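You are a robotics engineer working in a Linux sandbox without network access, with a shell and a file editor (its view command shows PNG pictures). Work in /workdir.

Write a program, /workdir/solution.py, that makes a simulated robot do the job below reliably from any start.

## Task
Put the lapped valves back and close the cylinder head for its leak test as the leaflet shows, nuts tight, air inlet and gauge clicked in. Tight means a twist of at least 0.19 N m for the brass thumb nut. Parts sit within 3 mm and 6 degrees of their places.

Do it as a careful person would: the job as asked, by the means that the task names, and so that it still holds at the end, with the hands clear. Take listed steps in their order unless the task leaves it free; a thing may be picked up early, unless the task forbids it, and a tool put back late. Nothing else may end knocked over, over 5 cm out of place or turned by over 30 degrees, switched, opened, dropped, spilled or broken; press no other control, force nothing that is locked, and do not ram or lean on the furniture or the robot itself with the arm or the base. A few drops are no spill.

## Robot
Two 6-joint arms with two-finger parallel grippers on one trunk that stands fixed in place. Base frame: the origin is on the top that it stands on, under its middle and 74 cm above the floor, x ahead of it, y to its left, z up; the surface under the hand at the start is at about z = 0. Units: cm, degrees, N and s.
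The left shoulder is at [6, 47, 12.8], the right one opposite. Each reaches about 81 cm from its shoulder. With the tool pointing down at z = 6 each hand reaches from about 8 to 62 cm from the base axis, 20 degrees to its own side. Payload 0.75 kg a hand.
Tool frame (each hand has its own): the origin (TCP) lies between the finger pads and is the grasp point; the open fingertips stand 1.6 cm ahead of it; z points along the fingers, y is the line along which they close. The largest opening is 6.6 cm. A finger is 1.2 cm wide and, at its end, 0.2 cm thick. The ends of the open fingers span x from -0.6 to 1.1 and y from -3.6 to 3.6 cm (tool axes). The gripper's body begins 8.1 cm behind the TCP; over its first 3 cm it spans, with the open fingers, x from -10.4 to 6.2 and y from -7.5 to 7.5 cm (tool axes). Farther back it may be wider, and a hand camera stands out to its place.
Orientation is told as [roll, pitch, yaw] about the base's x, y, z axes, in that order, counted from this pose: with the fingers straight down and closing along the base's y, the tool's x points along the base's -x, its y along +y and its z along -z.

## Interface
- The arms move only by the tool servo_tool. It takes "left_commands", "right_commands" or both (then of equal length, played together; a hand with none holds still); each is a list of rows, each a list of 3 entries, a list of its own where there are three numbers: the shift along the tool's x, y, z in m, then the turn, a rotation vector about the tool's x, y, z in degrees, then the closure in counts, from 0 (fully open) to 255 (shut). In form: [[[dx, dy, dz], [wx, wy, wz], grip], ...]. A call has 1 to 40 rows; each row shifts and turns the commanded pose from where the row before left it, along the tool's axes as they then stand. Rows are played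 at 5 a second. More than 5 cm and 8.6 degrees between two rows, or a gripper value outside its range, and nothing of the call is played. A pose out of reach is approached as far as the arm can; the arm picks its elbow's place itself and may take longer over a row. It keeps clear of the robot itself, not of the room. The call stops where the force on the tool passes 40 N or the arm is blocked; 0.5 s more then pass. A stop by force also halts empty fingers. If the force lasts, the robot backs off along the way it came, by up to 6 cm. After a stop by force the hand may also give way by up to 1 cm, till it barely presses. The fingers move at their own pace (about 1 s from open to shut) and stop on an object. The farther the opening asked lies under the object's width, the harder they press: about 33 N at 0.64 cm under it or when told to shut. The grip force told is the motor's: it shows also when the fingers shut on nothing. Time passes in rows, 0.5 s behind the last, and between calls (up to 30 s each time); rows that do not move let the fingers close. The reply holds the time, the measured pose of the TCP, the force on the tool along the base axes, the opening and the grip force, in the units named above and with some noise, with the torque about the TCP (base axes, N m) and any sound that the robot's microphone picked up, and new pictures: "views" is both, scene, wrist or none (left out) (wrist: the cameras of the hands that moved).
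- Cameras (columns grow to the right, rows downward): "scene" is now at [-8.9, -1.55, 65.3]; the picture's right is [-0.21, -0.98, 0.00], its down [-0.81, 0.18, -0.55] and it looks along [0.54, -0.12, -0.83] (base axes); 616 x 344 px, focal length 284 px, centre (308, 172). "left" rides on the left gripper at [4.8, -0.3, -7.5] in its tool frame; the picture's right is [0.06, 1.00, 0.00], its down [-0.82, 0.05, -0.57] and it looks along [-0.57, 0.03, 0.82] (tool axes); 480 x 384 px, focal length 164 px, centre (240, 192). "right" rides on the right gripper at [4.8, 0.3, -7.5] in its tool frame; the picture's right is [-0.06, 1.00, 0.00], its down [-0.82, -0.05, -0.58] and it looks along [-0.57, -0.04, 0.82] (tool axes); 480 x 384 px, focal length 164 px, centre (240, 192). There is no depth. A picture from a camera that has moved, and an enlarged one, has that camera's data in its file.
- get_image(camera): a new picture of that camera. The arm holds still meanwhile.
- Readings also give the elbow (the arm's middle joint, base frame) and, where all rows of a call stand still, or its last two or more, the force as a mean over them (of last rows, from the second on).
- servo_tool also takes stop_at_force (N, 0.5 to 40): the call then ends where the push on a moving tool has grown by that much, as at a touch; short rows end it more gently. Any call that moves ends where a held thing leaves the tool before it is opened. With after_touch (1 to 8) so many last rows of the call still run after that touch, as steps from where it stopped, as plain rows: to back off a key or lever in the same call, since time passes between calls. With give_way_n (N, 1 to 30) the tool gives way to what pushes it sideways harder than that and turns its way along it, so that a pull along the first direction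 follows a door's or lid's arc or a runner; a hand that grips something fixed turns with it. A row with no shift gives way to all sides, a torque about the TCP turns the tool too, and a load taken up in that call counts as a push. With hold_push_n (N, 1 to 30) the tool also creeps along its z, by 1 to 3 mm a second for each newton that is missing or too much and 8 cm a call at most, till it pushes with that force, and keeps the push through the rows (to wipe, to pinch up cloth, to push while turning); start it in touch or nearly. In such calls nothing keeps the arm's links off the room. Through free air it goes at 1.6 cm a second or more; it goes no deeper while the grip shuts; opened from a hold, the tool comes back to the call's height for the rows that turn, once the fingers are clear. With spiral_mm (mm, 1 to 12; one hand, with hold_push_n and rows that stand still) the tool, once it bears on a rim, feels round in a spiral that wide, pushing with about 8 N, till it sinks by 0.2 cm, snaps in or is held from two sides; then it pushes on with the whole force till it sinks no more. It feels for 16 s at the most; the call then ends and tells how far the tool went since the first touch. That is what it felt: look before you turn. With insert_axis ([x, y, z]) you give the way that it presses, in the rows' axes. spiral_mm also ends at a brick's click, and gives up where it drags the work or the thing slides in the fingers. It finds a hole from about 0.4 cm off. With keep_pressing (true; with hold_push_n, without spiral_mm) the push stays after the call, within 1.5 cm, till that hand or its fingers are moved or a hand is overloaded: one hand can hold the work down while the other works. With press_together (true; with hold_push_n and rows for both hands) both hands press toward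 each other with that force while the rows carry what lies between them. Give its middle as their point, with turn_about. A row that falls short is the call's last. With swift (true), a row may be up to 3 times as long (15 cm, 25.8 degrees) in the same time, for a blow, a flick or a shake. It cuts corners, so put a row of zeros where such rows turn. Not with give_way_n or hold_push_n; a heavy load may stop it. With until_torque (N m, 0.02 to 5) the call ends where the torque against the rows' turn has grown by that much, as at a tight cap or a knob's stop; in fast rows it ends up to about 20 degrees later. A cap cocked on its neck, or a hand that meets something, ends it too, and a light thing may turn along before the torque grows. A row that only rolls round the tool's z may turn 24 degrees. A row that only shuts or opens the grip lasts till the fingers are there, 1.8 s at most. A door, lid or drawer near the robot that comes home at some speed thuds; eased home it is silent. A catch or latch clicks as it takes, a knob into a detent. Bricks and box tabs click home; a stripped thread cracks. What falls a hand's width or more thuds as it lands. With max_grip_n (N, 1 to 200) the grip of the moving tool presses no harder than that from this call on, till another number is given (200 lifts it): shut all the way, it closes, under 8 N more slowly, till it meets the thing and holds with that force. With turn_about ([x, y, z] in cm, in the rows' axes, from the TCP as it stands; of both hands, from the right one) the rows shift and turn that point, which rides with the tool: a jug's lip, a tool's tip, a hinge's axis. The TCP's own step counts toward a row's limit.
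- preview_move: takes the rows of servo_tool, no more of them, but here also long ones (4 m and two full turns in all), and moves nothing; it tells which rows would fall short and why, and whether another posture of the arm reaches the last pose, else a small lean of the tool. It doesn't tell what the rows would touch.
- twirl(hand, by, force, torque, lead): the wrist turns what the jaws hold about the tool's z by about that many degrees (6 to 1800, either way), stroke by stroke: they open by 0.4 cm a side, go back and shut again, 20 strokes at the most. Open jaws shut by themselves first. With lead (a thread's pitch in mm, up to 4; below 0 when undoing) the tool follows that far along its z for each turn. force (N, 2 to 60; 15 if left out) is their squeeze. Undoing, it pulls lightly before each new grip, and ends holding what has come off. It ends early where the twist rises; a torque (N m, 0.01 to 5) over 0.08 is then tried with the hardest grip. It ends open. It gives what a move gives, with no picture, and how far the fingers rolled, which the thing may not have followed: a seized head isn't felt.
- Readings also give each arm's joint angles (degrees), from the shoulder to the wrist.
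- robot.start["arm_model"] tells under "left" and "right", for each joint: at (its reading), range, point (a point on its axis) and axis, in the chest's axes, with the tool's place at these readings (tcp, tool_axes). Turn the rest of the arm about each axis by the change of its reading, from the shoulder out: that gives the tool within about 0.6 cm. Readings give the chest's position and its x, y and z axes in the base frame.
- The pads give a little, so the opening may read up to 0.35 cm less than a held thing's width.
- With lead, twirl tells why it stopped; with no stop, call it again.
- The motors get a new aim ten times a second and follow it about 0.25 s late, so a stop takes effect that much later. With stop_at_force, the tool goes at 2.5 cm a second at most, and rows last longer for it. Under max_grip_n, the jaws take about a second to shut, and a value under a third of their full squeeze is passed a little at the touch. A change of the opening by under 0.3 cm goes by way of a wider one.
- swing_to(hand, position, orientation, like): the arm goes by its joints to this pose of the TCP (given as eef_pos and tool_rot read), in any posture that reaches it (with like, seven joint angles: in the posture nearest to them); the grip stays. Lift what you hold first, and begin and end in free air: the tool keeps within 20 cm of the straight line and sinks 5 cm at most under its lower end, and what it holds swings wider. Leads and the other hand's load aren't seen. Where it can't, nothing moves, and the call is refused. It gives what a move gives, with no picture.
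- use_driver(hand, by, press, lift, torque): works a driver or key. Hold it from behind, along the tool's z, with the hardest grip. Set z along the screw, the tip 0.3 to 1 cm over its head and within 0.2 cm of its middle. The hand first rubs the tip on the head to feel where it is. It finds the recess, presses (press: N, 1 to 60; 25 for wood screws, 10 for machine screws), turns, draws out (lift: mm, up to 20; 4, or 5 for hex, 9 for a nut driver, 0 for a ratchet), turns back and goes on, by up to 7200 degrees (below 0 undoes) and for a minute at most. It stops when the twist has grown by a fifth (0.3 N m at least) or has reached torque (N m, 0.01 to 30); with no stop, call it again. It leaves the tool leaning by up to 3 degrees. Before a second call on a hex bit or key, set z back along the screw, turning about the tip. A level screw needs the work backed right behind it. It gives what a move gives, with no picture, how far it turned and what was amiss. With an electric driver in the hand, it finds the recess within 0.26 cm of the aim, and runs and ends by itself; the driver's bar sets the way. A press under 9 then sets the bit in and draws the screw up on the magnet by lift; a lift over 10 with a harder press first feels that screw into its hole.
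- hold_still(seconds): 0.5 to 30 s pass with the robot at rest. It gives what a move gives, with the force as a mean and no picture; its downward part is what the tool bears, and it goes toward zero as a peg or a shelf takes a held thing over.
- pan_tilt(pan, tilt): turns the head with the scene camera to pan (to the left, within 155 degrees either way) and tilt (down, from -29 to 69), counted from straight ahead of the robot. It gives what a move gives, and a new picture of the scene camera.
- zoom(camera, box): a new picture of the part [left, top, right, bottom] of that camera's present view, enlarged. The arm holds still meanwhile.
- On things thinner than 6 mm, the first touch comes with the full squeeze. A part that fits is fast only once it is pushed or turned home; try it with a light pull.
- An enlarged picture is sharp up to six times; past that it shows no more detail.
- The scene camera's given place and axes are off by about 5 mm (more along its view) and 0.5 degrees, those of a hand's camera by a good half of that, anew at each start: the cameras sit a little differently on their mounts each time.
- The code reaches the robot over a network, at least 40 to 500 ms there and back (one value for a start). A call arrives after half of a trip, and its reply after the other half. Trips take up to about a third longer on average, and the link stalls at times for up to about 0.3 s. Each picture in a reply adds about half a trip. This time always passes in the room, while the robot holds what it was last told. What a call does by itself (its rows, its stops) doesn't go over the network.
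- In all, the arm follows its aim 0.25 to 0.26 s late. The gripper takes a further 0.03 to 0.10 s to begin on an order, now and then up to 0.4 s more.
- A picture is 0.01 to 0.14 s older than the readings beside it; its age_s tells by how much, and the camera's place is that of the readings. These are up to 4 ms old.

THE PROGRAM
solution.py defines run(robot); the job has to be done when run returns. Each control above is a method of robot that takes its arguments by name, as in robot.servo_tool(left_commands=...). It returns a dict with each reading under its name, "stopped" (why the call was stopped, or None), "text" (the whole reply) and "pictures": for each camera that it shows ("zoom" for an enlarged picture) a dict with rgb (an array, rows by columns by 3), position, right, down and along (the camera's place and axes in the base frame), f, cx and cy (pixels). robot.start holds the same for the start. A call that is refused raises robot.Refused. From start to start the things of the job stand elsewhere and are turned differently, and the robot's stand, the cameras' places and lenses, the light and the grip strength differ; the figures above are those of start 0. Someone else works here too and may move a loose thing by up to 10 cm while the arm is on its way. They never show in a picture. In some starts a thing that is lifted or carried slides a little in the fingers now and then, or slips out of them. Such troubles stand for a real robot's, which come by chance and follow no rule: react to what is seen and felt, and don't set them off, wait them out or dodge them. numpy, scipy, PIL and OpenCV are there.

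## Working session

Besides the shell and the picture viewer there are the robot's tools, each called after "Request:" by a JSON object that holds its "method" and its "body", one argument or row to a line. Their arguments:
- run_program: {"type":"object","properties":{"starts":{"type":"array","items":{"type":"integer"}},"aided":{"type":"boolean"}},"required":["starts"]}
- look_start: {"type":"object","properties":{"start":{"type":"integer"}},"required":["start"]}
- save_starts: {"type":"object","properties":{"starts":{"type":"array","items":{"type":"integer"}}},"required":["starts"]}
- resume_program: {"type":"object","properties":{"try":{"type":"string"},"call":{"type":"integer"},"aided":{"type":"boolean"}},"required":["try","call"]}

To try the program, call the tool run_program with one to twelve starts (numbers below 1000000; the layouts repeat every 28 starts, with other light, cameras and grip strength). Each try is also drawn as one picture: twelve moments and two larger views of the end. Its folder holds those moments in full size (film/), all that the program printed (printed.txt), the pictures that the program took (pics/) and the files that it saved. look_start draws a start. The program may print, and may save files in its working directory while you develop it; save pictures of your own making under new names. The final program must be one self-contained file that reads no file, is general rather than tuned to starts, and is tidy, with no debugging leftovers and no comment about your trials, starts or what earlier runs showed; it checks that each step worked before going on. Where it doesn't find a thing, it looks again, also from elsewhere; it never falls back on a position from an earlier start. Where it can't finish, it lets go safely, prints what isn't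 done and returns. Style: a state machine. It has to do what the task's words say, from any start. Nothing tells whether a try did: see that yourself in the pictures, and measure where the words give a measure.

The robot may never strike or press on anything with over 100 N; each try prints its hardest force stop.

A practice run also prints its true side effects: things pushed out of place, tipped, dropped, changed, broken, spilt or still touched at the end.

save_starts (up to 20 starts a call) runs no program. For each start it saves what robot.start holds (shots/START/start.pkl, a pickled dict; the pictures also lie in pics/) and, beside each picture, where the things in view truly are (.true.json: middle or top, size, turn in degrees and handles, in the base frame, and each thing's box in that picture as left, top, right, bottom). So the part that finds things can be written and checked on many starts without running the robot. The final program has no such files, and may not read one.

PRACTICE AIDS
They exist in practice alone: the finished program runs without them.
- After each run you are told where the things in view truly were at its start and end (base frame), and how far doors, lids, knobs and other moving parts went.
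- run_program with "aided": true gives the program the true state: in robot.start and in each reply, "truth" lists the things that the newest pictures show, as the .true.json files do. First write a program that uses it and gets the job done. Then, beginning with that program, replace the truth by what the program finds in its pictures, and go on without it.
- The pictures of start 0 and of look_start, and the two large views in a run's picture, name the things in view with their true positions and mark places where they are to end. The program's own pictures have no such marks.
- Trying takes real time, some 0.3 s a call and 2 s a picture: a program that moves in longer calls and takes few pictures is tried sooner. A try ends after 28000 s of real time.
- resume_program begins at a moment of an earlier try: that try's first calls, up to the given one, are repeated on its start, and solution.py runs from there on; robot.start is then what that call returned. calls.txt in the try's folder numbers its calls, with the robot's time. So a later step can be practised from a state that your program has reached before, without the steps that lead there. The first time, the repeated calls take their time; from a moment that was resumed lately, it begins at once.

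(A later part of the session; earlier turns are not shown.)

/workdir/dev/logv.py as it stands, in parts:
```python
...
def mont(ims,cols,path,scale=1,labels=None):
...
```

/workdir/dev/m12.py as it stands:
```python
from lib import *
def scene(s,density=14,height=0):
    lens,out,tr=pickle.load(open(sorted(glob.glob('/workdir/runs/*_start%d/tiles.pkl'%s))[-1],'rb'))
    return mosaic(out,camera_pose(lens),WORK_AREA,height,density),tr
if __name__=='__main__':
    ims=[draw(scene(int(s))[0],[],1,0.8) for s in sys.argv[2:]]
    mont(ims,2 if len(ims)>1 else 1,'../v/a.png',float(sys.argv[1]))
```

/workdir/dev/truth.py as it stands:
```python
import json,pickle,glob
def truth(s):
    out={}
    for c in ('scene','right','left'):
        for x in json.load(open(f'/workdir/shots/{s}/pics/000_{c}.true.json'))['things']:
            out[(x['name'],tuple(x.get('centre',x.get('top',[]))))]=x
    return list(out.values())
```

Request:
{"method": "run_program", "body": {
  "starts": [44,45,46,47,48,49,50,51,52,53,54,55],
  "aided": true
}}

```text
start 44: the program ran to its end; ended at 7 s after 14 calls; force stops 0; side effects: none; picture: runs/027_start44/film.png
truly, at the start (base frame, cm): large lapped valve middle [13.0, -4.9, 0.7], turned -141.0 degrees; small lapped valve middle [29.3, 6.5, 0.6], turned -35.0 degrees; hollow dowel middle [20.1, 5.4, 1.0], turned -69.0 degrees; red rubber seal middle [41.5, -3.3, 1.4], turned -64.0 degrees; blue test plate middle [43.4, -44.3, 1.4], turned -171.0 degrees; brass thumb nut middle [10.8, -26.4, 1.6], turned -5.0 degrees; brass thumb nut middle [16.3, -25.9, 1.6], turned -145.0 degrees; brass thumb nut middle [43.9, -29.7, 1.6], turned -122.0 degrees; brass thumb nut middle [38.0, -34.6, 1.6], turned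 106.0 degrees; yellow air inlet middle [14.7, -30.6, 2.2], turned -97.0 degrees; pressure gauge middle [49.0, -21.2, 2.5], turned -84.0 degrees; nut board middle [27.3, -44.6, 0.9], turned -90.0 degrees; white roller middle [32.3, -58.6, 1.6], turned -180.0 degrees; worn brown roller middle [41.3, -58.6, 1.6], turned -180.0 degrees; new blue roller middle [23.3, -58.6, 1.6], turned -180.0 degrees; white roller middle [32.3, -63.0, 1.6], turned -180.0 degrees
truly, at the end (base frame, cm): large lapped valve middle [13.0, -4.9, 0.7], turned -141.0 degrees; small lapped valve middle [29.3, 6.5, 0.6], turned -35.0 degrees; hollow dowel middle [20.1, 5.4, 1.0], turned -69.0 degrees; red rubber seal middle [41.5, -3.3, 1.4], turned -64.0 degrees; blue test plate middle [43.4, -44.3, 1.4], turned -171.0 degrees; brass thumb nut middle [10.8, -26.4, 1.6], turned -5.0 degrees; brass thumb nut middle [16.3, -25.9, 1.6], turned -145.0 degrees; brass thumb nut middle [43.9, -29.7, 1.6], turned -122.0 degrees; brass thumb nut middle [38.0, -34.6, 1.6], turned 106.0 degrees; yellow air inlet middle [14.7, -30.6, 2.2], turned -97.0 degrees; pressure gauge middle [49.0, -21.2, 2.5], turned -84.0 degrees; new blue roller middle [23.3, -63.0, 1.6], turned -180.0 degrees; new blue roller middle [23.3, -58.6, 1.6], turned -180.0 degrees; new blue roller middle [23.3, -67.4, 1.6], turned -180.0 degrees; white roller middle [32.3, -63.0, 1.6], turned -180.0 degrees; white roller middle [32.3, -58.6, 1.6], turned -180.0 degrees

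start 45: the program ran to its end; ended at 9 s after 15 calls; force stops 0; side effects: none; picture: runs/027_start45/film.png
truly, at the start (base frame, cm): large lapped valve middle [49.4, 10.1, 0.7], turned 39.0 degrees; small lapped valve middle [11.7, -3.4, 0.6], turned 84.0 degrees; hollow dowel middle [31.2, 4.6, 1.0], turned 177.0 degrees; red rubber seal middle [38.0, 1.7, 1.4], turned -90.0 degrees; blue test plate middle [43.2, -25.6, 1.4], turned -170.0 degrees; brass thumb nut middle [43.8, -36.3, 1.6], turned -26.0 degrees; brass thumb nut middle [10.6, -16.3, 1.6], turned -18.0 degrees; brass thumb nut middle [17.4, -27.0, 1.6], turned -7.0 degrees; brass thumb nut middle [11.7, -23.4, 1.6], turned 47.0 degrees; yellow air inlet middle [41.5, -47.8, 2.2], turned 174.0 degrees; pressure gauge middle [38.2, -9.1, 2.5], turned 109.0 degrees; long reflector middle [36.5, 34.4, 1.0], turned -90.0 degrees; nut board middle [27.3, -39.6, 0.9], turned -90.0 degrees; black lamp surround middle [46.5, 41.0, 0.7], turned -90.0 degrees; orange indicator bulb middle [30.5, 22.0, 2.9], turned -90.0 degrees; clear stop bulb middle [25.0, 22.0, 3.1], turned -90.0 degrees
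truly, at the end (base frame, cm): large lapped valve middle [49.4, 10.1, 0.7], turned 39.0 degrees; small lapped valve middle [11.7, -3.4, 0.6], turned 84.0 degrees; hollow dowel middle [31.2, 4.6, 1.0], turned 177.0 degrees; red rubber seal middle [38.0, 1.7, 1.4], turned -90.0 degrees; blue test plate middle [43.2, -25.6, 1.4], turned -170.0 degrees; brass thumb nut middle [43.8, -36.3, 1.6], turned -26.0 degrees; brass thumb nut middle [10.6, -16.3, 1.6], turned -18.0 degrees; brass thumb nut middle [17.4, -27.0, 1.6], turned -7.0 degrees; brass thumb nut middle [11.7, -23.4, 1.6], turned 47.0 degrees; yellow air inlet middle [41.5, -47.8, 2.2], turned 174.0 degrees; pressure gauge middle [38.2, -9.1, 2.5], turned 109.0 degrees; new blue roller middle [23.3, -62.4, 1.6], turned 180.0 degrees; new blue roller middle [23.3, -58.0, 1.6], turned 180.0 degrees; new blue roller middle [23.3, -53.6, 1.6], turned 180.0 degrees; white roller middle [32.3, -62.4, 1.6], turned 180.0 degrees; white roller middle [32.3, -58.0, 1.6], turned 180.0 degrees

start 46: the program ran to its end; ended at 11 s after 14 calls; force stops 0; side effects: none; picture: runs/027_start46/film.png
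truly, at the start (base frame, cm): large lapped valve middle [15.7, 15.0, 0.7], turned 19.0 degrees; small lapped valve middle [40.3, -4.5, 0.6], turned -129.0 degrees; hollow dowel middle [47.1, 7.5, 1.0], turned -139.0 degrees; hollow dowel middle [46.0, -3.7, 1.0], turned -109.0 degrees; red rubber seal middle [38.8, 11.2, 1.4], turned -79.0 degrees; blue test plate middle [41.5, -22.1, 1.4], turned -107.0 degrees; brass thumb nut middle [9.5, -23.6, 1.6], turned -14.0 degrees; brass thumb nut middle [37.0, -11.9, 1.6], turned 111.0 degrees; brass thumb nut middle [15.2, -3.9, 1.6], turned -46.0 degrees; brass thumb nut middle [17.0, -8.7, 1.6], turned 83.0 degrees; pressure gauge middle [39.6, -37.9, 2.5], turned 76.0 degrees; valve block middle [24.8, 6.5, 1.6], turned -90.0 degrees; seal rest middle [38.7, 10.1, 0.6], turned -79.0 degrees; clear stop bulb middle [25.0, 22.0, 3.1], turned -90.0 degrees; orange indicator bulb middle [30.5, 22.0, 2.9], turned -90.0 degrees; nut board middle [27.3, -34.6, 0.9], turned -90.0 degrees
truly, at the end (base frame, cm): large lapped valve middle [15.7, 15.0, 0.7], turned 19.0 degrees; small lapped valve middle [40.3, -4.5, 0.6], turned -129.0 degrees; hollow dowel middle [47.1, 7.5, 1.0], turned -139.0 degrees; hollow dowel middle [46.0, -3.7, 1.0], turned -109.0 degrees; red rubber seal middle [38.8, 11.2, 1.4], turned -79.0 degrees; blue test plate middle [41.5, -22.1, 1.4], turned -107.0 degrees; brass thumb nut middle [9.5, -23.6, 1.6], turned -14.0 degrees; brass thumb nut middle [15.2, -3.9, 1.6], turned -46.0 degrees; brass thumb nut middle [17.0, -8.7, 1.6], turned 83.0 degrees; yellow air inlet middle [11.4, -8.3, 2.2], turned -81.0 degrees; pressure gauge middle [39.6, -37.9, 2.5], turned 76.0 degrees; new blue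 roller middle [23.3, -57.4, 1.6], turned -180.0 degrees; new blue roller middle [23.3, -53.0, 1.6], turned -180.0 degrees; white roller middle [32.3, -57.4, 1.6], turned -180.0 degrees; spacer ring middle [26.5, -68.0, 0.6], turned -90.0 degrees; white roller middle [32.3, -53.0, 1.6], turned -180.0 degrees

start 47: the program ran to its end; ended at 6 s after 14 calls; force stops 0; side effects: none; picture: runs/027_start47/film.png
truly, at the start (base frame, cm): large lapped valve middle [5.8, -17.3, 0.7], turned 91.0 degrees; small lapped valve middle [13.8, 8.5, 0.7], turned 171.0 degrees; hollow dowel middle [29.3, 0.1, 1.0], turned 157.0 degrees; red rubber seal middle [38.4, 10.6, 1.4], turned -86.0 degrees; blue test plate middle [43.5, -15.6, 1.4], turned -63.0 degrees; brass thumb nut middle [22.7, -0.5, 1.6], turned -11.0 degrees; brass thumb nut middle [27.1, -43.7, 1.6], turned -165.0 degrees; brass thumb nut middle [15.1, -35.9, 1.6], turned 162.0 degrees; brass thumb nut middle [11.7, -11.1, 1.6], turned 77.0 degrees; yellow air inlet middle [40.8, -0.9, 2.2], turned -8.0 degrees; pressure gauge middle [49.8, -39.6, 2.5], turned 174.0 degrees; black lamp surround middle [46.5, 46.0, 0.7], turned -90.0 degrees; long reflector middle [36.5, 39.4, 1.0], turned -90.0 degrees; nut board middle [27.3, -34.6, 0.9], turned -90.0 degrees; tail lamp leaflet middle [63.6, 46.0, 13.3], turned -90.0 degrees; push rivet middle [36.2, 27.0, 1.7], turned -90.0 degrees
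truly, at the end (base frame, cm): large lapped valve middle [5.8, -17.3, 0.7], turned 91.0 degrees; small lapped valve middle [13.8, 8.5, 0.7], turned 171.0 degrees; red rubber seal middle [38.4, 10.6, 1.4], turned -86.0 degrees; blue test plate middle [43.5, -15.6, 1.4], turned -63.0 degrees; brass thumb nut middle [22.7, -0.5, 1.6], turned -11.0 degrees; brass thumb nut middle [27.1, -43.7, 1.6], turned -165.0 degrees; brass thumb nut middle [15.1, -35.9, 1.6], turned 162.0 degrees; brass thumb nut middle [11.7, -11.1, 1.6], turned 77.0 degrees; pressure gauge middle [49.8, -39.6, 2.5], turned 174.0 degrees; new blue roller middle [23.3, -57.4, 1.6], turned 180.0 degrees; new blue roller middle [23.3, -53.0, 1.6], turned 180.0 degrees; white roller middle [32.3, -57.4, 1.6], turned 180.0 degrees; spacer ring middle [26.5, -68.0, 0.6], turned -90.0 degrees; white roller middle [32.3, -53.0, 1.6], turned 180.0 degrees; new blue roller middle [23.3, -48.6, 1.6], turned 180.0 degrees; pulley nut middle [33.0, -68.0, 0.7], turned -90.0 degrees

start 48: the program ran to its end; ended at 14 s after 15 calls; force stops 0; side effects: none; picture: runs/027_start48/film.png
truly, at the start (base frame, cm): large lapped valve middle [19.7, 9.4, 1.2], turned -130.0 degrees; small lapped valve middle [48.5, -1.9, 0.6], turned 6.0 degrees; hollow dowel middle [14.1, 3.4, 1.0], turned 94.0 degrees; hollow dowel middle [52.0, -12.0, 1.0], turned 81.0 degrees; red rubber seal middle [41.0, 10.0, 1.4], turned -71.0 degrees; blue test plate middle [47.1, -37.6, 1.4], turned 101.0 degrees; brass thumb nut middle [43.5, -17.8, 1.6], turned -3.0 degrees; brass thumb nut middle [37.2, -38.4, 1.6], turned -24.0 degrees; brass thumb nut middle [34.2, -24.5, 1.6], turned -103.0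 degrees; brass thumb nut middle [11.7, -8.9, 1.6], turned -61.0 degrees; pressure gauge middle [12.8, -26.8, 2.5], turned -164.0 degrees; valve block middle [24.8, 6.5, 1.6], turned -90.0 degrees; orange indicator bulb middle [30.5, 22.0, 2.9], turned -90.0 degrees; clear stop bulb middle [25.0, 22.0, 3.1], turned -90.0 degrees; seal rest middle [41.1, 8.9, 0.6], turned -71.0 degrees; push rivet middle [36.2, 22.0, 1.7], turned -90.0 degrees
truly, at the end (base frame, cm): large lapped valve middle [19.7, 9.4, 1.2], turned -130.0 degrees; small lapped valve middle [48.5, -1.9, 0.6], turned 6.0 degrees; hollow dowel middle [14.1, 3.4, 1.0], turned 94.0 degrees; hollow dowel middle [52.0, -12.0, 1.0], turned 81.0 degrees; red rubber seal middle [41.0, 10.0, 1.4], turned -71.0 degrees; blue test plate middle [47.1, -37.6, 1.4], turned 101.0 degrees; brass thumb nut middle [43.5, -17.8, 1.6], turned -3.0 degrees; brass thumb nut middle [37.2, -38.4, 1.6], turned -24.0 degrees; brass thumb nut middle [34.2, -24.5, 1.6], turned -103.0 degrees; brass thumb nut middle [11.7, -8.9, 1.6], turned -61.0 degrees; pressure gauge middle [12.8, -26.8, 2.5], turned -164.0 degrees; new blue roller middle [23.3, -57.4, 1.6], turned -180.0 degrees; new blue roller middle [23.3, -53.0, 1.6], turned -180.0 degrees; white roller middle [32.3, -57.4, 1.6], turned -180.0 degrees; spacer ring middle [26.5, -68.0, 0.6], turned -90.0 degrees; white roller middle [32.3, -53.0, 1.6], turned -180.0 degrees

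start 49: the program ran to its end; ended at 13 s after 15 calls; force stops 0; side effects: none; picture: runs/027_start49/film.png
truly, at the start (base frame, cm): large lapped valve middle [8.5, 7.1, 0.7], turned -109.0 degrees; small lapped valve middle [10.0, -8.2, 0.6], turned -173.0 degrees; hollow dowel middle [32.8, 0.9, 1.0], turned 143.0 degrees; hollow dowel middle [22.5, 11.8, 1.8], turned -153.0 degrees; red rubber seal middle [38.1, 11.4, 1.4], turned -92.0 degrees; blue test plate middle [46.1, -38.0, 1.4], turned -58.0 degrees; brass thumb nut middle [44.1, -15.6, 1.6], turned 52.0 degrees; brass thumb nut middle [14.4, -32.2, 1.6], turned 158.0 degrees; brass thumb nut middle [8.3, -20.0, 1.6], turned -88.0 degrees; brass thumb nut middle [19.8, -17.2, 1.6], turned -145.0 degrees; yellow air inlet middle [18.7, -31.9, 2.2], turned 66.0 degrees; pressure gauge middle [36.0, -36.8, 2.5], turned 89.0 degrees; valve block middle [25.7, 8.4, 1.6], turned -93.0 degrees; clear stop bulb middle [25.0, 22.0, 3.1], turned -90.0 degrees; seal rest middle [37.8, 10.4, 0.6], turned -92.0 degrees; nut board middle [27.3, -34.6, 0.9], turned -90.0 degrees
truly, at the end (base frame, cm): large lapped valve middle [8.5, 7.1, 0.7], turned -109.0 degrees; small lapped valve middle [10.0, -8.2, 0.6], turned -173.0 degrees; hollow dowel middle [32.8, 0.9, 1.0], turned 143.0 degrees; hollow dowel middle [22.5, 11.8, 1.8], turned -153.0 degrees; red rubber seal middle [38.1, 11.4, 1.4], turned -92.0 degrees; blue test plate middle [46.1, -38.0, 1.4], turned -58.0 degrees; brass thumb nut middle [44.1, -15.6, 1.6], turned 52.0 degrees; brass thumb nut middle [14.4, -32.2, 1.6], turned 158.0 degrees; brass thumb nut middle [8.3, -20.0, 1.6], turned -88.0 degrees;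 brass thumb nut middle [19.8, -17.2, 1.6], turned -145.0 degrees; yellow air inlet middle [18.7, -31.9, 2.2], turned 66.0 degrees; pressure gauge middle [36.0, -36.8, 2.5], turned 89.0 degrees; new blue roller middle [23.3, -57.4, 1.6], turned -180.0 degrees; new blue roller middle [23.3, -53.0, 1.6], turned -180.0 degrees; white roller middle [32.3, -57.4, 1.6], turned -180.0 degrees; spacer ring middle [26.5, -68.0, 0.6], turned -90.0 degrees

start 50: the program ran to its end; ended at 10 s after 14 calls; force stops 0; side effects: none; picture: runs/027_start50/film.png
truly, at the start (base frame, cm): large lapped valve middle [14.6, -14.6, 0.7], turned -170.0 degrees; small lapped valve middle [28.4, -23.3, 1.4], turned 45.0 degrees; hollow dowel middle [20.7, 15.7, 1.8], turned -1.0 degrees; red rubber seal middle [39.5, 7.6, 1.4], turned -71.0 degrees; blue test plate middle [42.6, -31.3, 1.4], turned 72.0 degrees; brass thumb nut middle [47.0, -12.0, 1.6], turned -115.0 degrees; brass thumb nut middle [4.2, -33.0, 1.6], turned 74.0 degrees; brass thumb nut middle [38.7, -42.8, 1.6], turned -149.0 degrees; brass thumb nut middle [13.6, -24.7, 1.6], turned -57.0 degrees; yellow air inlet middle [37.7, -19.1, 2.2], turned -23.0 degrees; pressure gauge middle [48.0, -19.4, 2.5], turned -179.0 degrees; nut board middle [27.3, -34.6, 0.9], turned -90.0 degrees; long reflector middle [36.5, 39.4, 1.0], turned -90.0 degrees; orange indicator bulb middle [30.5, 27.0, 2.9], turned -90.0 degrees; clear stop bulb middle [25.0, 27.0, 3.1], turned -90.0 degrees; black lamp surround middle [46.5, 46.0, 0.7], turned -90.0 degrees
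truly, at the end (base frame, cm): large lapped valve middle [14.6, -14.6, 0.7], turned -170.0 degrees; hollow dowel middle [20.7, 15.7, 1.8], turned -1.0 degrees; red rubber seal middle [39.5, 7.6, 1.4], turned -71.0 degrees; blue test plate middle [42.6, -31.3, 1.4], turned 72.0 degrees; brass thumb nut middle [47.0, -12.0, 1.6], turned -115.0 degrees; brass thumb nut middle [4.2, -33.0, 1.6], turned 74.0 degrees; brass thumb nut middle [38.7, -42.8, 1.6], turned -149.0 degrees; brass thumb nut middle [13.6, -24.7, 1.6], turned -57.0 degrees; pressure gauge middle [48.0, -19.4, 2.5], turned -179.0 degrees; new blue roller middle [23.3, -57.4, 1.6], turned 180.0 degrees; new blue roller middle [23.3, -53.0, 1.6], turned 180.0 degrees; spacer ring middle [26.5, -68.0, 0.6], turned -90.0 degrees; white roller middle [32.3, -57.4, 1.6], turned 180.0 degrees; white roller middle [32.3, -53.0, 1.6], turned 180.0 degrees; new blue roller middle [23.3, -48.6, 1.6], turned 180.0 degrees; pulley nut middle [33.0, -68.0, 0.7], turned -90.0 degrees

start 51: the program ran to its end; ended at 10 s after 15 calls; force stops 0; side effects: none; picture: runs/027_start51/film.png
truly, at the start (base frame, cm): large lapped valve middle [33.8, -0.5, 0.7], turned 111.0 degrees; small lapped valve middle [42.9, -7.3, 0.6], turned 174.0 degrees; hollow dowel middle [18.1, -0.1, 1.0], turned -169.0 degrees; hollow dowel middle [25.4, 16.1, 1.0], turned -143.0 degrees; red rubber seal middle [46.5, 5.4, 1.4], turned -95.0 degrees; blue test plate middle [45.5, -23.1, 1.4], turned -94.0 degrees; brass thumb nut middle [37.2, -25.0, 1.6], turned -140.0 degrees; brass thumb nut middle [14.6, -11.2, 1.6], turned 159.0 degrees; brass thumb nut middle [31.8, -24.8, 1.6], turned -62.0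 degrees; brass thumb nut middle [11.5, -26.0, 1.6], turned 171.0 degrees; yellow air inlet middle [11.3, -32.9, 2.2], turned -117.0 degrees; pressure gauge middle [36.5, -11.9, 2.5], turned -116.0 degrees; valve block middle [24.8, 6.5, 1.6], turned -90.0 degrees; nut board middle [27.3, -34.6, 0.9], turned -90.0 degrees; clear stop bulb middle [25.0, 22.0, 3.1], turned -90.0 degrees; orange indicator bulb middle [30.5, 22.0, 2.9], turned -90.0 degrees
truly, at the end (base frame, cm): large lapped valve middle [33.8, -0.5, 0.7], turned 111.0 degrees; small lapped valve middle [42.9, -7.3, 0.6], turned 174.0 degrees; hollow dowel middle [18.1, -0.1, 1.0], turned -169.0 degrees; hollow dowel middle [25.4, 16.1, 1.0], turned -143.0 degrees; red rubber seal middle [46.5, 5.4, 1.4], turned -95.0 degrees; blue test plate middle [45.5, -23.1, 1.4], turned -94.0 degrees; brass thumb nut middle [37.2, -25.0, 1.6], turned -140.0 degrees; brass thumb nut middle [14.6, -11.2, 1.6], turned 159.0 degrees; brass thumb nut middle [31.8, -24.8, 1.6], turned -62.0 degrees; brass thumb nut middle [11.5, -26.0, 1.6], turned 171.0 degrees; yellow air inlet middle [11.3, -32.9, 2.2], turned -117.0 degrees; pressure gauge middle [36.5, -11.9, 2.5], turned -116.0 degrees; new blue roller middle [23.3, -57.4, 1.6], turned -180.0 degrees; new blue roller middle [23.3, -53.0, 1.6], turned -180.0 degrees; white roller middle [32.3, -57.4, 1.6], turned -180.0 degrees; spacer ring middle [26.5, -68.0, 0.6], turned -90.0 degrees

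start 52: the program ran to its end; ended at 9 s after 14 calls; force stops 0; side effects: none; picture: runs/027_start52/film.png
truly, at the start (base frame, cm): large lapped valve middle [16.0, -8.3, 0.7], turned -85.0 degrees; small lapped valve middle [32.5, 17.2, 0.6], turned -172.0 degrees; hollow dowel middle [42.4, -9.5, 1.0], turned 32.0 degrees; red rubber seal middle [44.2, 0.7, 1.4], turned -110.0 degrees; blue test plate middle [46.8, -35.0, 1.4], turned 101.0 degrees; brass thumb nut middle [16.3, -28.0, 1.6], turned 176.0 degrees; brass thumb nut middle [16.6, -13.3, 1.6], turned -41.0 degrees; brass thumb nut middle [27.9, -37.8, 2.4], turned 52.0 degrees; brass thumb nut middle [50.7, -13.6, 1.6], turned 77.0 degrees; yellow air inlet middle [19.4, -19.0, 2.2], turned -174.0 degrees; pressure gauge middle [5.5, -31.9, 2.1], turned 171.0 degrees; nut board middle [28.5, -36.0, 0.9], turned -95.0 degrees; long reflector middle [36.5, 39.4, 1.0], turned -90.0 degrees; orange indicator bulb middle [28.6, 29.5, 2.9], turned -91.0 degrees; clear stop bulb middle [23.1, 29.6, 3.1], turned -91.0 degrees; push rivet middle [34.3, 29.4, 1.7], turned -91.0 degrees
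truly, at the end (base frame, cm): large lapped valve middle [16.0, -8.3, 0.7], turned -85.0 degrees; small lapped valve middle [32.5, 17.2, 0.6], turned -172.0 degrees; red rubber seal middle [44.2, 0.7, 1.4], turned -110.0 degrees; blue test plate middle [46.8, -35.0, 1.4], turned 101.0 degrees; brass thumb nut middle [16.3, -28.0, 1.6], turned 176.0 degrees; brass thumb nut middle [16.6, -13.3, 1.6], turned -41.0 degrees; brass thumb nut middle [27.9, -37.8, 2.4], turned 52.0 degrees; brass thumb nut middle [50.7, -13.6, 1.6], turned 77.0 degrees; pressure gauge middle [5.5, -31.9, 2.1], turned 171.0 degrees; new blue roller middle [23.3, -57.4, 1.6], turned -180.0 degrees; new blue roller middle [23.3, -53.0, 1.6], turned -180.0 degrees; white roller middle [32.3, -57.4, 1.6], turned -180.0 degrees; spacer ring middle [26.5, -68.0, 0.6], turned -90.0 degrees; white roller middle [32.3, -53.0, 1.6], turned -180.0 degrees; new blue roller middle [23.3, -48.6, 1.6], turned -180.0 degrees; pulley nut middle [33.0, -68.0, 0.7], turned -90.0 degrees

start 53: the program ran to its end; ended at 10 s after 15 calls; force stops 0; side effects: none; picture: runs/027_start53/film.png
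truly, at the start (base frame, cm): large lapped valve middle [15.1, -11.2, 0.7], turned 161.0 degrees; small lapped valve middle [26.5, 5.1, 0.6], turned -174.0 degrees; hollow dowel middle [49.5, -13.2, 1.0], turned -62.0 degrees; red rubber seal middle [41.2, 5.7, 1.4], turned -84.0 degrees; blue test plate middle [43.9, -31.0, 1.4], turned 136.0 degrees; brass thumb nut middle [11.3, -12.0, 1.6], turned -86.0 degrees; brass thumb nut middle [39.9, -14.8, 1.6], turned 52.0 degrees; brass thumb nut middle [16.8, -22.4, 1.6], turned 133.0 degrees; brass thumb nut middle [5.2, -22.8, 1.6], turned -19.0 degrees; yellow air inlet middle [6.4, -34.3, 2.2], turned -163.0 degrees; pressure gauge middle [37.2, -7.0, 2.5], turned 17.0 degrees; long reflector middle [36.5, 39.4, 1.0], turned -90.0 degrees; nut board middle [27.3, -34.6, 0.9], turned -90.0 degrees; white roller middle [32.3, -48.6, 1.6], turned 180.0 degrees; new blue roller middle [23.3, -48.6, 1.6], turned 180.0 degrees; orange indicator bulb middle [30.5, 27.0, 2.9], turned -90.0 degrees
truly, at the end (base frame, cm): large lapped valve middle [15.1, -11.2, 0.7], turned 161.0 degrees; small lapped valve middle [26.5, 5.1, 0.6], turned -174.0 degrees; hollow dowel middle [49.5, -13.2, 1.0], turned -62.0 degrees; hollow dowel middle [12.8, 6.7, 1.8], turned 112.0 degrees; red rubber seal middle [41.2, 5.7, 1.4], turned -84.0 degrees; blue test plate middle [43.9, -31.0, 1.4], turned 136.0 degrees; brass thumb nut middle [11.3, -12.0, 1.6], turned -86.0 degrees; brass thumb nut middle [39.9, -14.8, 1.6], turned 52.0 degrees; brass thumb nut middle [16.8, -22.4, 1.6], turned 133.0 degrees; brass thumb nut middle [5.2, -22.8, 1.6], turned -19.0 degrees; yellow air inlet middle [6.4, -34.3, 2.2], turned -163.0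 degrees; pressure gauge middle [37.2, -7.0, 2.5], turned 17.0 degrees; new blue roller middle [23.3, -57.4, 1.6], turned 180.0 degrees; new blue roller middle [23.3, -53.0, 1.6], turned 180.0 degrees; white roller middle [32.3, -57.4, 1.6], turned 180.0 degrees; spacer ring middle [26.5, -68.0, 0.6], turned -90.0 degrees

start 54: the program ran to its end; ended at 11 s after 14 calls; force stops 0; side effects: none; picture: runs/027_start54/film.png
truly, at the start (base frame, cm): large lapped valve middle [46.8, -3.5, 0.7], turned 119.0 degrees; small lapped valve middle [40.7, -1.4, 0.6], turned -57.0 degrees; hollow dowel middle [23.9, -1.0, 1.0], turned 23.0 degrees; hollow dowel middle [50.8, 15.2, 1.0], turned 32.0 degrees; red rubber seal middle [40.3, 8.0, 1.4], turned -93.0 degrees; blue test plate middle [41.9, -33.5, 1.4], turned 89.0 degrees; brass thumb nut middle [42.8, -13.9, 1.6], turned 66.0 degrees; brass thumb nut middle [10.4, -13.2, 1.6], turned 44.0 degrees; brass thumb nut middle [46.6, -24.1, 1.6], turned 111.0 degrees; brass thumb nut middle [43.8, -8.6, 1.6], turned 18.0 degrees; yellow air inlet middle [51.1, -28.9, 2.2], turned -12.0 degrees; pressure gauge middle [18.7, -8.9, 2.5], turned -105.0 degrees; orange indicator bulb middle [30.5, 22.0, 2.9], turned -90.0 degrees; push rivet middle [36.2, 22.0, 1.7], turned -90.0 degrees; valve block middle [24.9, 6.5, 1.6], turned -90.0 degrees; clear stop bulb middle [25.0, 22.0, 3.1], turned -90.0 degrees
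truly, at the end (base frame, cm): large lapped valve middle [46.8, -3.5, 0.7], turned 119.0 degrees; small lapped valve middle [40.7, -1.4, 0.6], turned -57.0 degrees; hollow dowel middle [23.9, -1.0, 1.0], turned 23.0 degrees; hollow dowel middle [50.8, 15.2, 1.0], turned 32.0 degrees; red rubber seal middle [40.3, 8.0, 1.4], turned -93.0 degrees; blue test plate middle [41.9, -33.5, 1.4], turned 89.0 degrees; brass thumb nut middle [42.8, -13.9, 1.6], turned 66.0 degrees; brass thumb nut middle [10.4, -13.2, 1.6], turned 44.0 degrees; brass thumb nut middle [46.6, -24.1, 1.6], turned 111.0 degrees; brass thumb nut middle [43.8, -8.6, 1.6], turned 18.0 degrees; yellow air inlet middle [51.1, -28.9, 2.2], turned -12.0 degrees; pressure gauge middle [18.7, -8.9, 2.5], turned -105.0 degrees; new blue roller middle [23.3, -57.4, 1.6], turned 180.0 degrees; new blue roller middle [23.3, -53.0, 1.6], turned 180.0 degrees; white roller middle [32.3, -57.4, 1.6], turned 180.0 degrees; spacer ring middle [26.5, -68.0, 0.6], turned -90.0 degrees

start 55: the program ran to its end; ended at 11 s after 15 calls; force stops 0; side effects: none; picture: runs/027_start55/film.png
truly, at the start (base frame, cm): large lapped valve middle [42.3, -6.4, 0.7], turned -40.0 degrees; small lapped valve middle [49.3, -19.1, 0.6], turned 57.0 degrees; hollow dowel middle [10.9, -1.7, 1.0], turned -88.0 degrees; hollow dowel middle [24.5, 11.6, 1.8], turned 78.0 degrees; red rubber seal middle [38.2, 8.0, 1.4], turned -79.0 degrees; blue test plate middle [40.8, -29.0, 1.4], turned 86.0 degrees; brass thumb nut middle [43.2, -20.2, 1.6], turned -72.0 degrees; brass thumb nut middle [50.2, -43.3, 1.6], turned -30.0 degrees; brass thumb nut middle [7.9, -18.7, 1.6], turned -100.0 degrees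; brass thumb nut middle [47.3, -14.3, 1.6], turned -77.0 degrees; yellow air inlet middle [40.9, -38.2, 2.2], turned 18.0 degrees; pressure gauge middle [29.3, -26.8, 2.5], turned -45.0 degrees; valve block middle [26.3, 7.9, 1.6], turned -88.0 degrees; clear stop bulb middle [25.0, 22.0, 3.1], turned -90.0 degrees; orange indicator bulb middle [30.5, 22.0, 2.9], turned -90.0 degrees; seal rest middle [38.1, 7.0, 0.6], turned -79.0 degrees
truly, at the end (base frame, cm): large lapped valve middle [42.3, -6.4, 0.7], turned -40.0 degrees; small lapped valve middle [49.3, -19.1, 0.6], turned 57.0 degrees; hollow dowel middle [10.9, -1.7, 1.0], turned -88.0 degrees; hollow dowel middle [24.5, 11.6, 1.8], turned 78.0 degrees; red rubber seal middle [38.2, 8.0, 1.4], turned -79.0 degrees; blue test plate middle [40.8, -29.0, 1.4], turned 86.0 degrees; brass thumb nut middle [43.2, -20.2, 1.6], turned -72.0 degrees; brass thumb nut middle [50.2, -43.3, 1.6], turned -30.0 degrees; brass thumb nut middle [7.9, -18.7, 1.6], turned -100.0 degrees; brass thumb nut middle [47.3, -14.3, 1.6], turned -77.0 degrees; yellow air inlet middle [40.9, -38.2, 2.2], turned 18.0 degrees; pressure gauge middle [29.3, -26.8, 2.5], turned -45.0 degrees; new blue roller middle [23.3, -57.4, 1.6], turned -180.0 degrees; new blue roller middle [23.3, -53.0, 1.6], turned -180.0 degrees; white roller middle [32.3, -57.4, 1.6], turned -180.0 degrees; spacer ring middle [26.5, -68.0, 0.6], turned -90.0 degrees
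```

```bash
cd /workdir; cd dev; python3 m12.py 1 33; python3 - <<'EOF'
from m12 import *
v,tr=scene(33)
for x in tr: print({k:x[k] for k in x if k not in('box','pixel_box')})
EOF
ls ../runs/*/pics | head -30
```

```text
{'name': 'large lapped valve', 'centre': [16.0, 8.3, 0.7], 'size': [2.5, 2.5, 6.8], 'yaw': -108.0, 'tilt': 82, 'foot_top_z': [-1.2, 2.7]}
{'name': 'small lapped valve', 'centre': [48.2, 8.5, 0.6], 'size': [2.1, 2.1, 6.8], 'yaw': 87.0, 'tilt': 83, 'foot_top_z': [-1.0, 2.3]}
{'name': 'hollow dowel', 'centre': [46.5, -1.6, 1.0], 'size': [1.2, 1.2, 2.0], 'yaw': 173.0, 'tilt': 0, 'foot_top_z': [0.0, 2.0]}
{'name': 'hollow dowel', 'centre': [49.1, -5.2, 1.0], 'size': [1.2, 1.2, 2.0], 'yaw': 59.0, 'tilt': 0, 'foot_top_z': [0.0, 2.0]}
{'name': 'red rubber seal', 'centre': [38.0, 6.7, 1.4], 'size': [10.8, 8.7, 0.3], 'yaw': -90.0, 'tilt': 0, 'foot_top_z': [1.2, 1.5]}
{'name': 'blue test plate', 'centre': [44.3, -30.6, 1.4], 'size': [10.8, 8.7, 2.8], 'yaw': 64.0, 'tilt': 0, 'foot_top_z': [0.0, 2.8]}
{'name': 'brass thumb nut', 'centre': [48.2, -17.5, 1.6], 'size': [2.4, 2.4, 3.2], 'yaw': -179.0, 'tilt': 0, 'foot_top_z': [0.0, 3.2]}
{'name': 'brass thumb nut', 'centre': [11.1, -14.3, 1.6], 'size': [2.4, 2.4, 3.2], 'yaw': -47.0, 'tilt': 0, 'foot_top_z': [0.0, 3.2]}
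{'name': 'brass thumb nut', 'centre': [39.9, -41.8, 1.6], 'size': [2.4, 2.4, 3.2], 'yaw': 39.0, 'tilt': 0, 'foot_top_z': [0.0, 3.2]}
{'name': 'brass thumb nut', 'centre': [29.5, -28.8, 1.6], 'size': [2.4, 2.4, 3.2], 'yaw': -67.0, 'tilt': 0, 'foot_top_z': [0.0, 3.2]}
{'name': 'yellow air inlet', 'centre': [40.8, -9.0, 2.2], 'size': [1.4, 1.4, 4.3], 'yaw': 148.0, 'tilt': 0, 'foot_top_z': [0.0, 4.3]}
{'name': 'pressure gauge', 'centre': [38.3, -17.7, 1.5], 'size': [4.2, 4.2, 5.0], 'yaw': 76.0, 'tilt': 62, 'foot_top_z': [-1.9, 4.8]}
{'name': 'new blue roller', 'centre': [23.3, -57.4, 1.6], 'size': [2.0, 2.0, 1.5], 'yaw': 180.0, 'tilt': 90, 'foot_top_z': [0.6, 2.6]}
{'name': 'new blue roller', 'centre': [23.3, -53.0, 1.6], 'size': [2.0, 2.0, 1.5], 'yaw': 180.0, 'tilt': 90, 'foot_top_z': [0.6, 2.6]}
{'name': 'white roller', 'centre': [32.3, -57.4, 1.6], 'size': [2.0, 2.0, 1.5], 'yaw': 180.0, 'tilt': 90, 'foot_top_z': [0.6, 2.6]}
{'name': 'spacer ring', 'centre': [26.5, -68.0, 0.6], 'size': [2.2, 2.2, 1.2], 'yaw': -90.0, 'tilt': 0, 'foot_top_z': [0.0, 1.2]}
{'name': 'black lamp surround', 'centre': [46.5, 46.0, 0.7], 'size': [26.1, 5.7, 1.4], 'yaw': -90.0, 'tilt': 0, 'foot_top_z': [0.0, 1.4]}
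{'name': 'long reflector', 'centre': [36.5, 39.4, 1.0], 'size': [8.4, 3.6, 2.0], 'yaw': -90.0, 'tilt': 0, 'foot_top_z': [0.0, 2.0]}
{'name': 'nut board', 'centre': [24.5, -37.2, 0.9], 'size': [14.2, 13.6, 1.7], 'yaw': -92.0, 'tilt': 0, 'foot_top_z': [0.0, 1.7]}
{'name': 'white roller', 'centre': [32.3, -48.6, 1.6], 'size': [2.0, 2.0, 1.5], 'yaw': 180.0, 'tilt': 90, 'foot_top_z': [0.6, 2.6]}
../runs/012_start0/pics:
000_left.json
000_left.png
000_right.json
000_right.png
000_scene.json
000_scene.png
002_zoom.json
002_zoom.png
003_zoom.json
003_zoom.png
006_zoom.json
006_zoom.png
009_zoom.json
009_zoom.png
010_zoom.json
010_zoom.png
014_zoom.json
014_zoom.png
017_zoom.json
017_zoom.png
019_zoom.json
019_zoom.png
022_zoom.json
022_zoom.png
027_zoom.json
027_zoom.png
028_zoom.json
028_zoom.png
031_zoom.json
```

View /workdir/v/a.png

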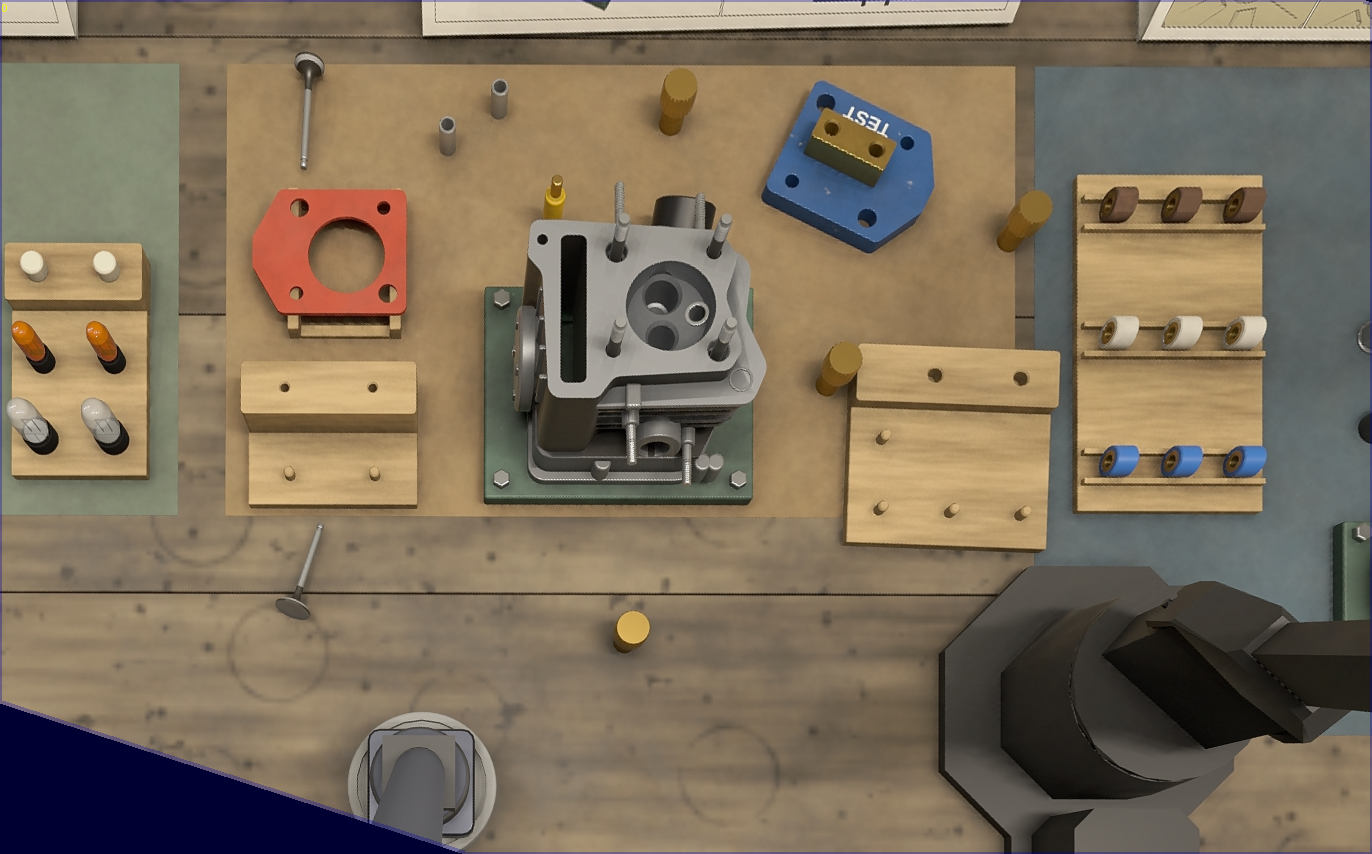

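```bash
cd /workdir/dev; cat logv.py | head -50; cat > m13.py <<'EOF'
from m12 import *
ims=[]
for s in range(28,56):
    v,tr=scene(s,5)
    ims.append(cv2.resize(v.rgb,None,fx=0.72,fy=0.72,interpolation=cv2.INTER_AREA))
mont(ims,5,'../v/a.png',1)
EOF
python3 m13.py
```

```text
import pickle,sys,numpy as np
from PIL import Image,ImageDraw
def load(run):
    return pickle.load(open(f'/workdir/runs/{run}/log.pkl','rb'))
def pics(run,tag=None):
    st,log=load(run); out=[]
    for i,(n,t,k,r,l) in enumerate(log):
        for c,p in r.get('pictures',{}).items():
            if tag is None or t==tag: out.append(dict(p,i=i,tag=t,cam=k.get('camera',c),state=l,truth=r.get('truth')))
    return out
def mont(ims,cols,path,scale=1,labels=None):
    ims=[Image.fromarray(m) if isinstance(m,np.ndarray) else m for m in ims]
    ims=[m.resize((int(m.width*scale),int(m.height*scale)),Image.LANCZOS) for m in ims]
    w=max(m.width for m in ims);h=max(m.height for m in ims)
    W=Image.new('RGB',(w*cols,h*((len(ims)+cols-1)//cols)))
    for i,m in enumerate(ims):
        ImageDraw.Draw(m).text((2,2),str(labels[i] if labels else i),fill=(255,255,0))
        W.paste(m,((i%cols)*w,(i//cols)*h))
    W.save(path)
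import cv2
def grid(rgb,scale=2,step=40,gamma=0.7):
    m=(255*(rgb/255.)**gamma).astype(np.uint8)
    m=cv2.resize(m,None,fx=scale,fy=scale,interpolation=cv2.INTER_CUBIC)
    for x in range(0,rgb.shape[1],step):
        for y in range(0,rgb.shape[0],step):
            cv2.drawMarker(m,(int(x*scale),int(y*scale)),(0,255,255),cv2.MARKER_CROSS,5,1)
        cv2.putText(m,str(x),(int(x*scale)+2,20),0,0.4,(0,255,0),1)
    for y in range(0,rgb.shape[0],step): cv2.putText(m,str(y),(2,int(y*scale)-2),0,0.4,(0,255,0),1)
    return m
def ortho(p,z,x0,x1,y0,y1,res,M=None):
    """top view, x up, y left; M maps model->world (R,t)"""
    xs=np.arange(x1,x0,-1/res); ys=np.arange(y1,y0,-1/res)
    X=np.stack(np.broadcast_arrays(xs[:,None],ys[None,:],z),-1)
    if M is not None: X=X@M[0].T+M[1]
    d=X-p['position']; w=d@p['along']
    u=p['cx']+p['f']*(d@p['right'])/w-.5; v=p['cy']+p['f']*(d@p['down'])/w-.5
    return cv2.remap(p['rgb'],u.astype(np.float32),v.astype(np.float32),cv2.INTER_CUBIC)
def ogrid(m,x1,y1,res,gamma=0.7,step=1):
    m=(255*(m/255.)**gamma).astype(np.uint8)
    for i in np.arange(0,m.shape[0]/res,step):
        cv2.putText(m,'%g'%(x1-i),(0,int(i*res)),0,0.35,(0,255,0),1)
        for j in np.arange(0,m.shape[1]/res,step): cv2.drawMarker(m,(int(j*res),int(i*res)),(0,255,255),cv2.MARKER_CROSS,4,1)
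    for j in np.arange(0,m.shape[1]/res,step): cv2.putText(m,'%g'%(y1-j),(int(j*res),10),0,0.35,(0,255,0),1)
    return m
```

View /workdir/v/a.png

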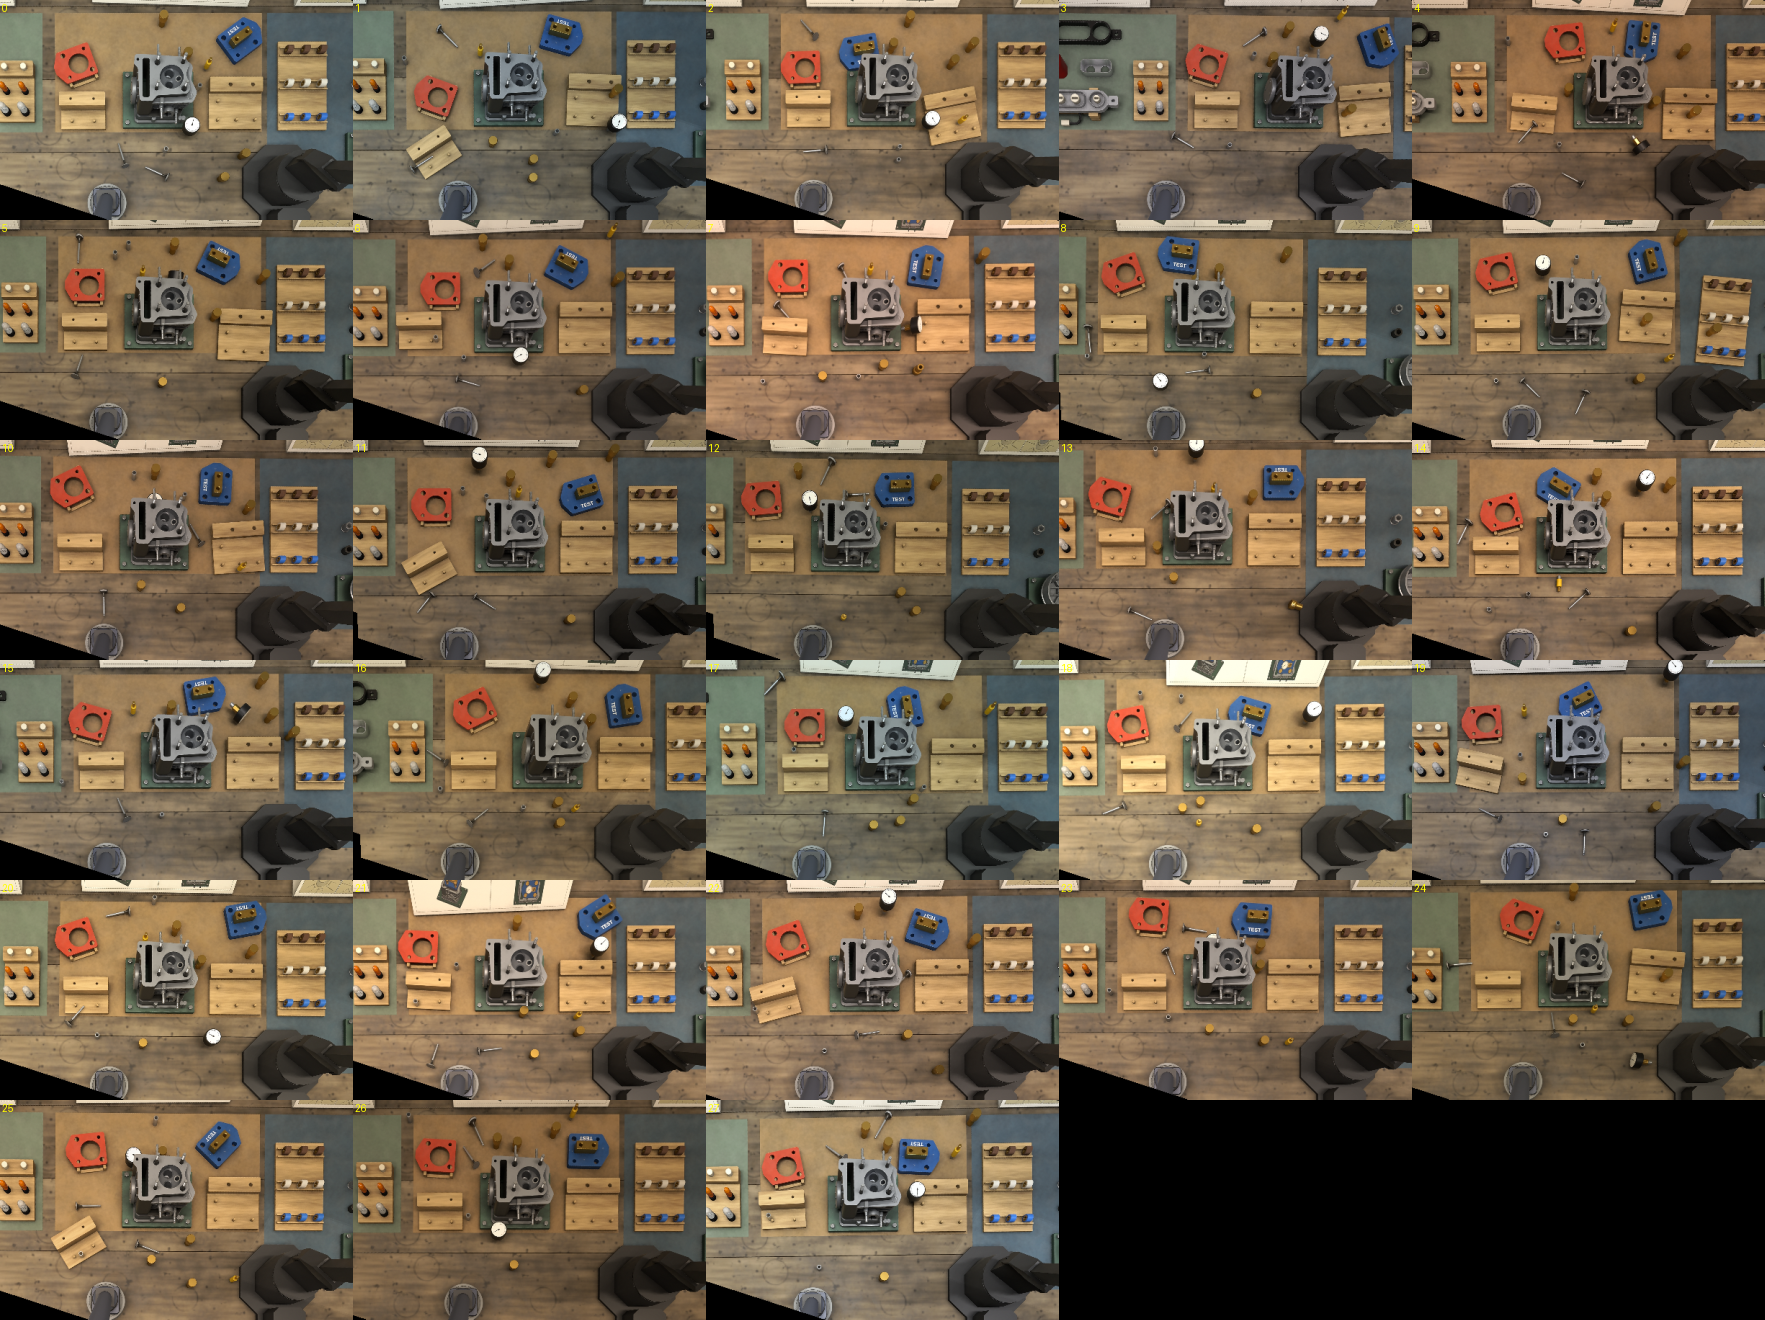

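```bash
cd /workdir/dev; python3 - <<'EOF'
from truth import truth
seen={}
for s in range(28):
    for x in truth(s):
        if 'leaflet' in x['name']: print(s,x['name'][:8],x['centre'],x['yaw'],x['size'] if x['name'] not in seen else '',end=' | ')
        seen[x['name']]=x.get('size')
print();print(seen)
EOF
```

```text
4 tail lam [63.6, 36.0, 13.3] -90.0 [42.0, 19.3, 26.5] | 6 tail lam [63.6, 46.0, 13.3] -90.0  | 16 tail lam [63.6, 36.0, 13.3] -90.0  | 
{'large lapped valve': [2.5, 2.5, 6.8], 'small lapped valve': [2.1, 2.1, 6.8], 'hollow dowel': [1.2, 1.2, 2.0], 'red rubber seal': [10.8, 8.7, 0.3], 'blue test plate': [10.8, 8.7, 2.8], 'brass thumb nut': [2.4, 2.4, 3.2], 'yellow air inlet': [1.4, 1.4, 4.3], 'pressure gauge': [4.2, 4.2, 5.0], 'long reflector': [8.4, 3.6, 2.0], 'nut board': [14.2, 13.6, 1.7], 'orange indicator bulb': [1.5, 1.5, 3.7], 'black lamp surround': [26.1, 5.7, 1.4], 'clear stop bulb': [2.0, 2.0, 4.1], 'white roller': [2.0, 2.0, 1.5], 'worn brown roller': [2.0, 2.0, 1.5], 'new blue roller': [2.0, 2.0, 1.5], 'valve block': [12.0, 8.7, 3.2], 'seal rest': [8.0, 10.0, 1.2], 'piston box': [5.8, 5.8, 5.0], 'tail lamp leaflet': [42.0, 19.3, 26.5], 'push rivet': [1.6, 1.6, 2.4]}
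```

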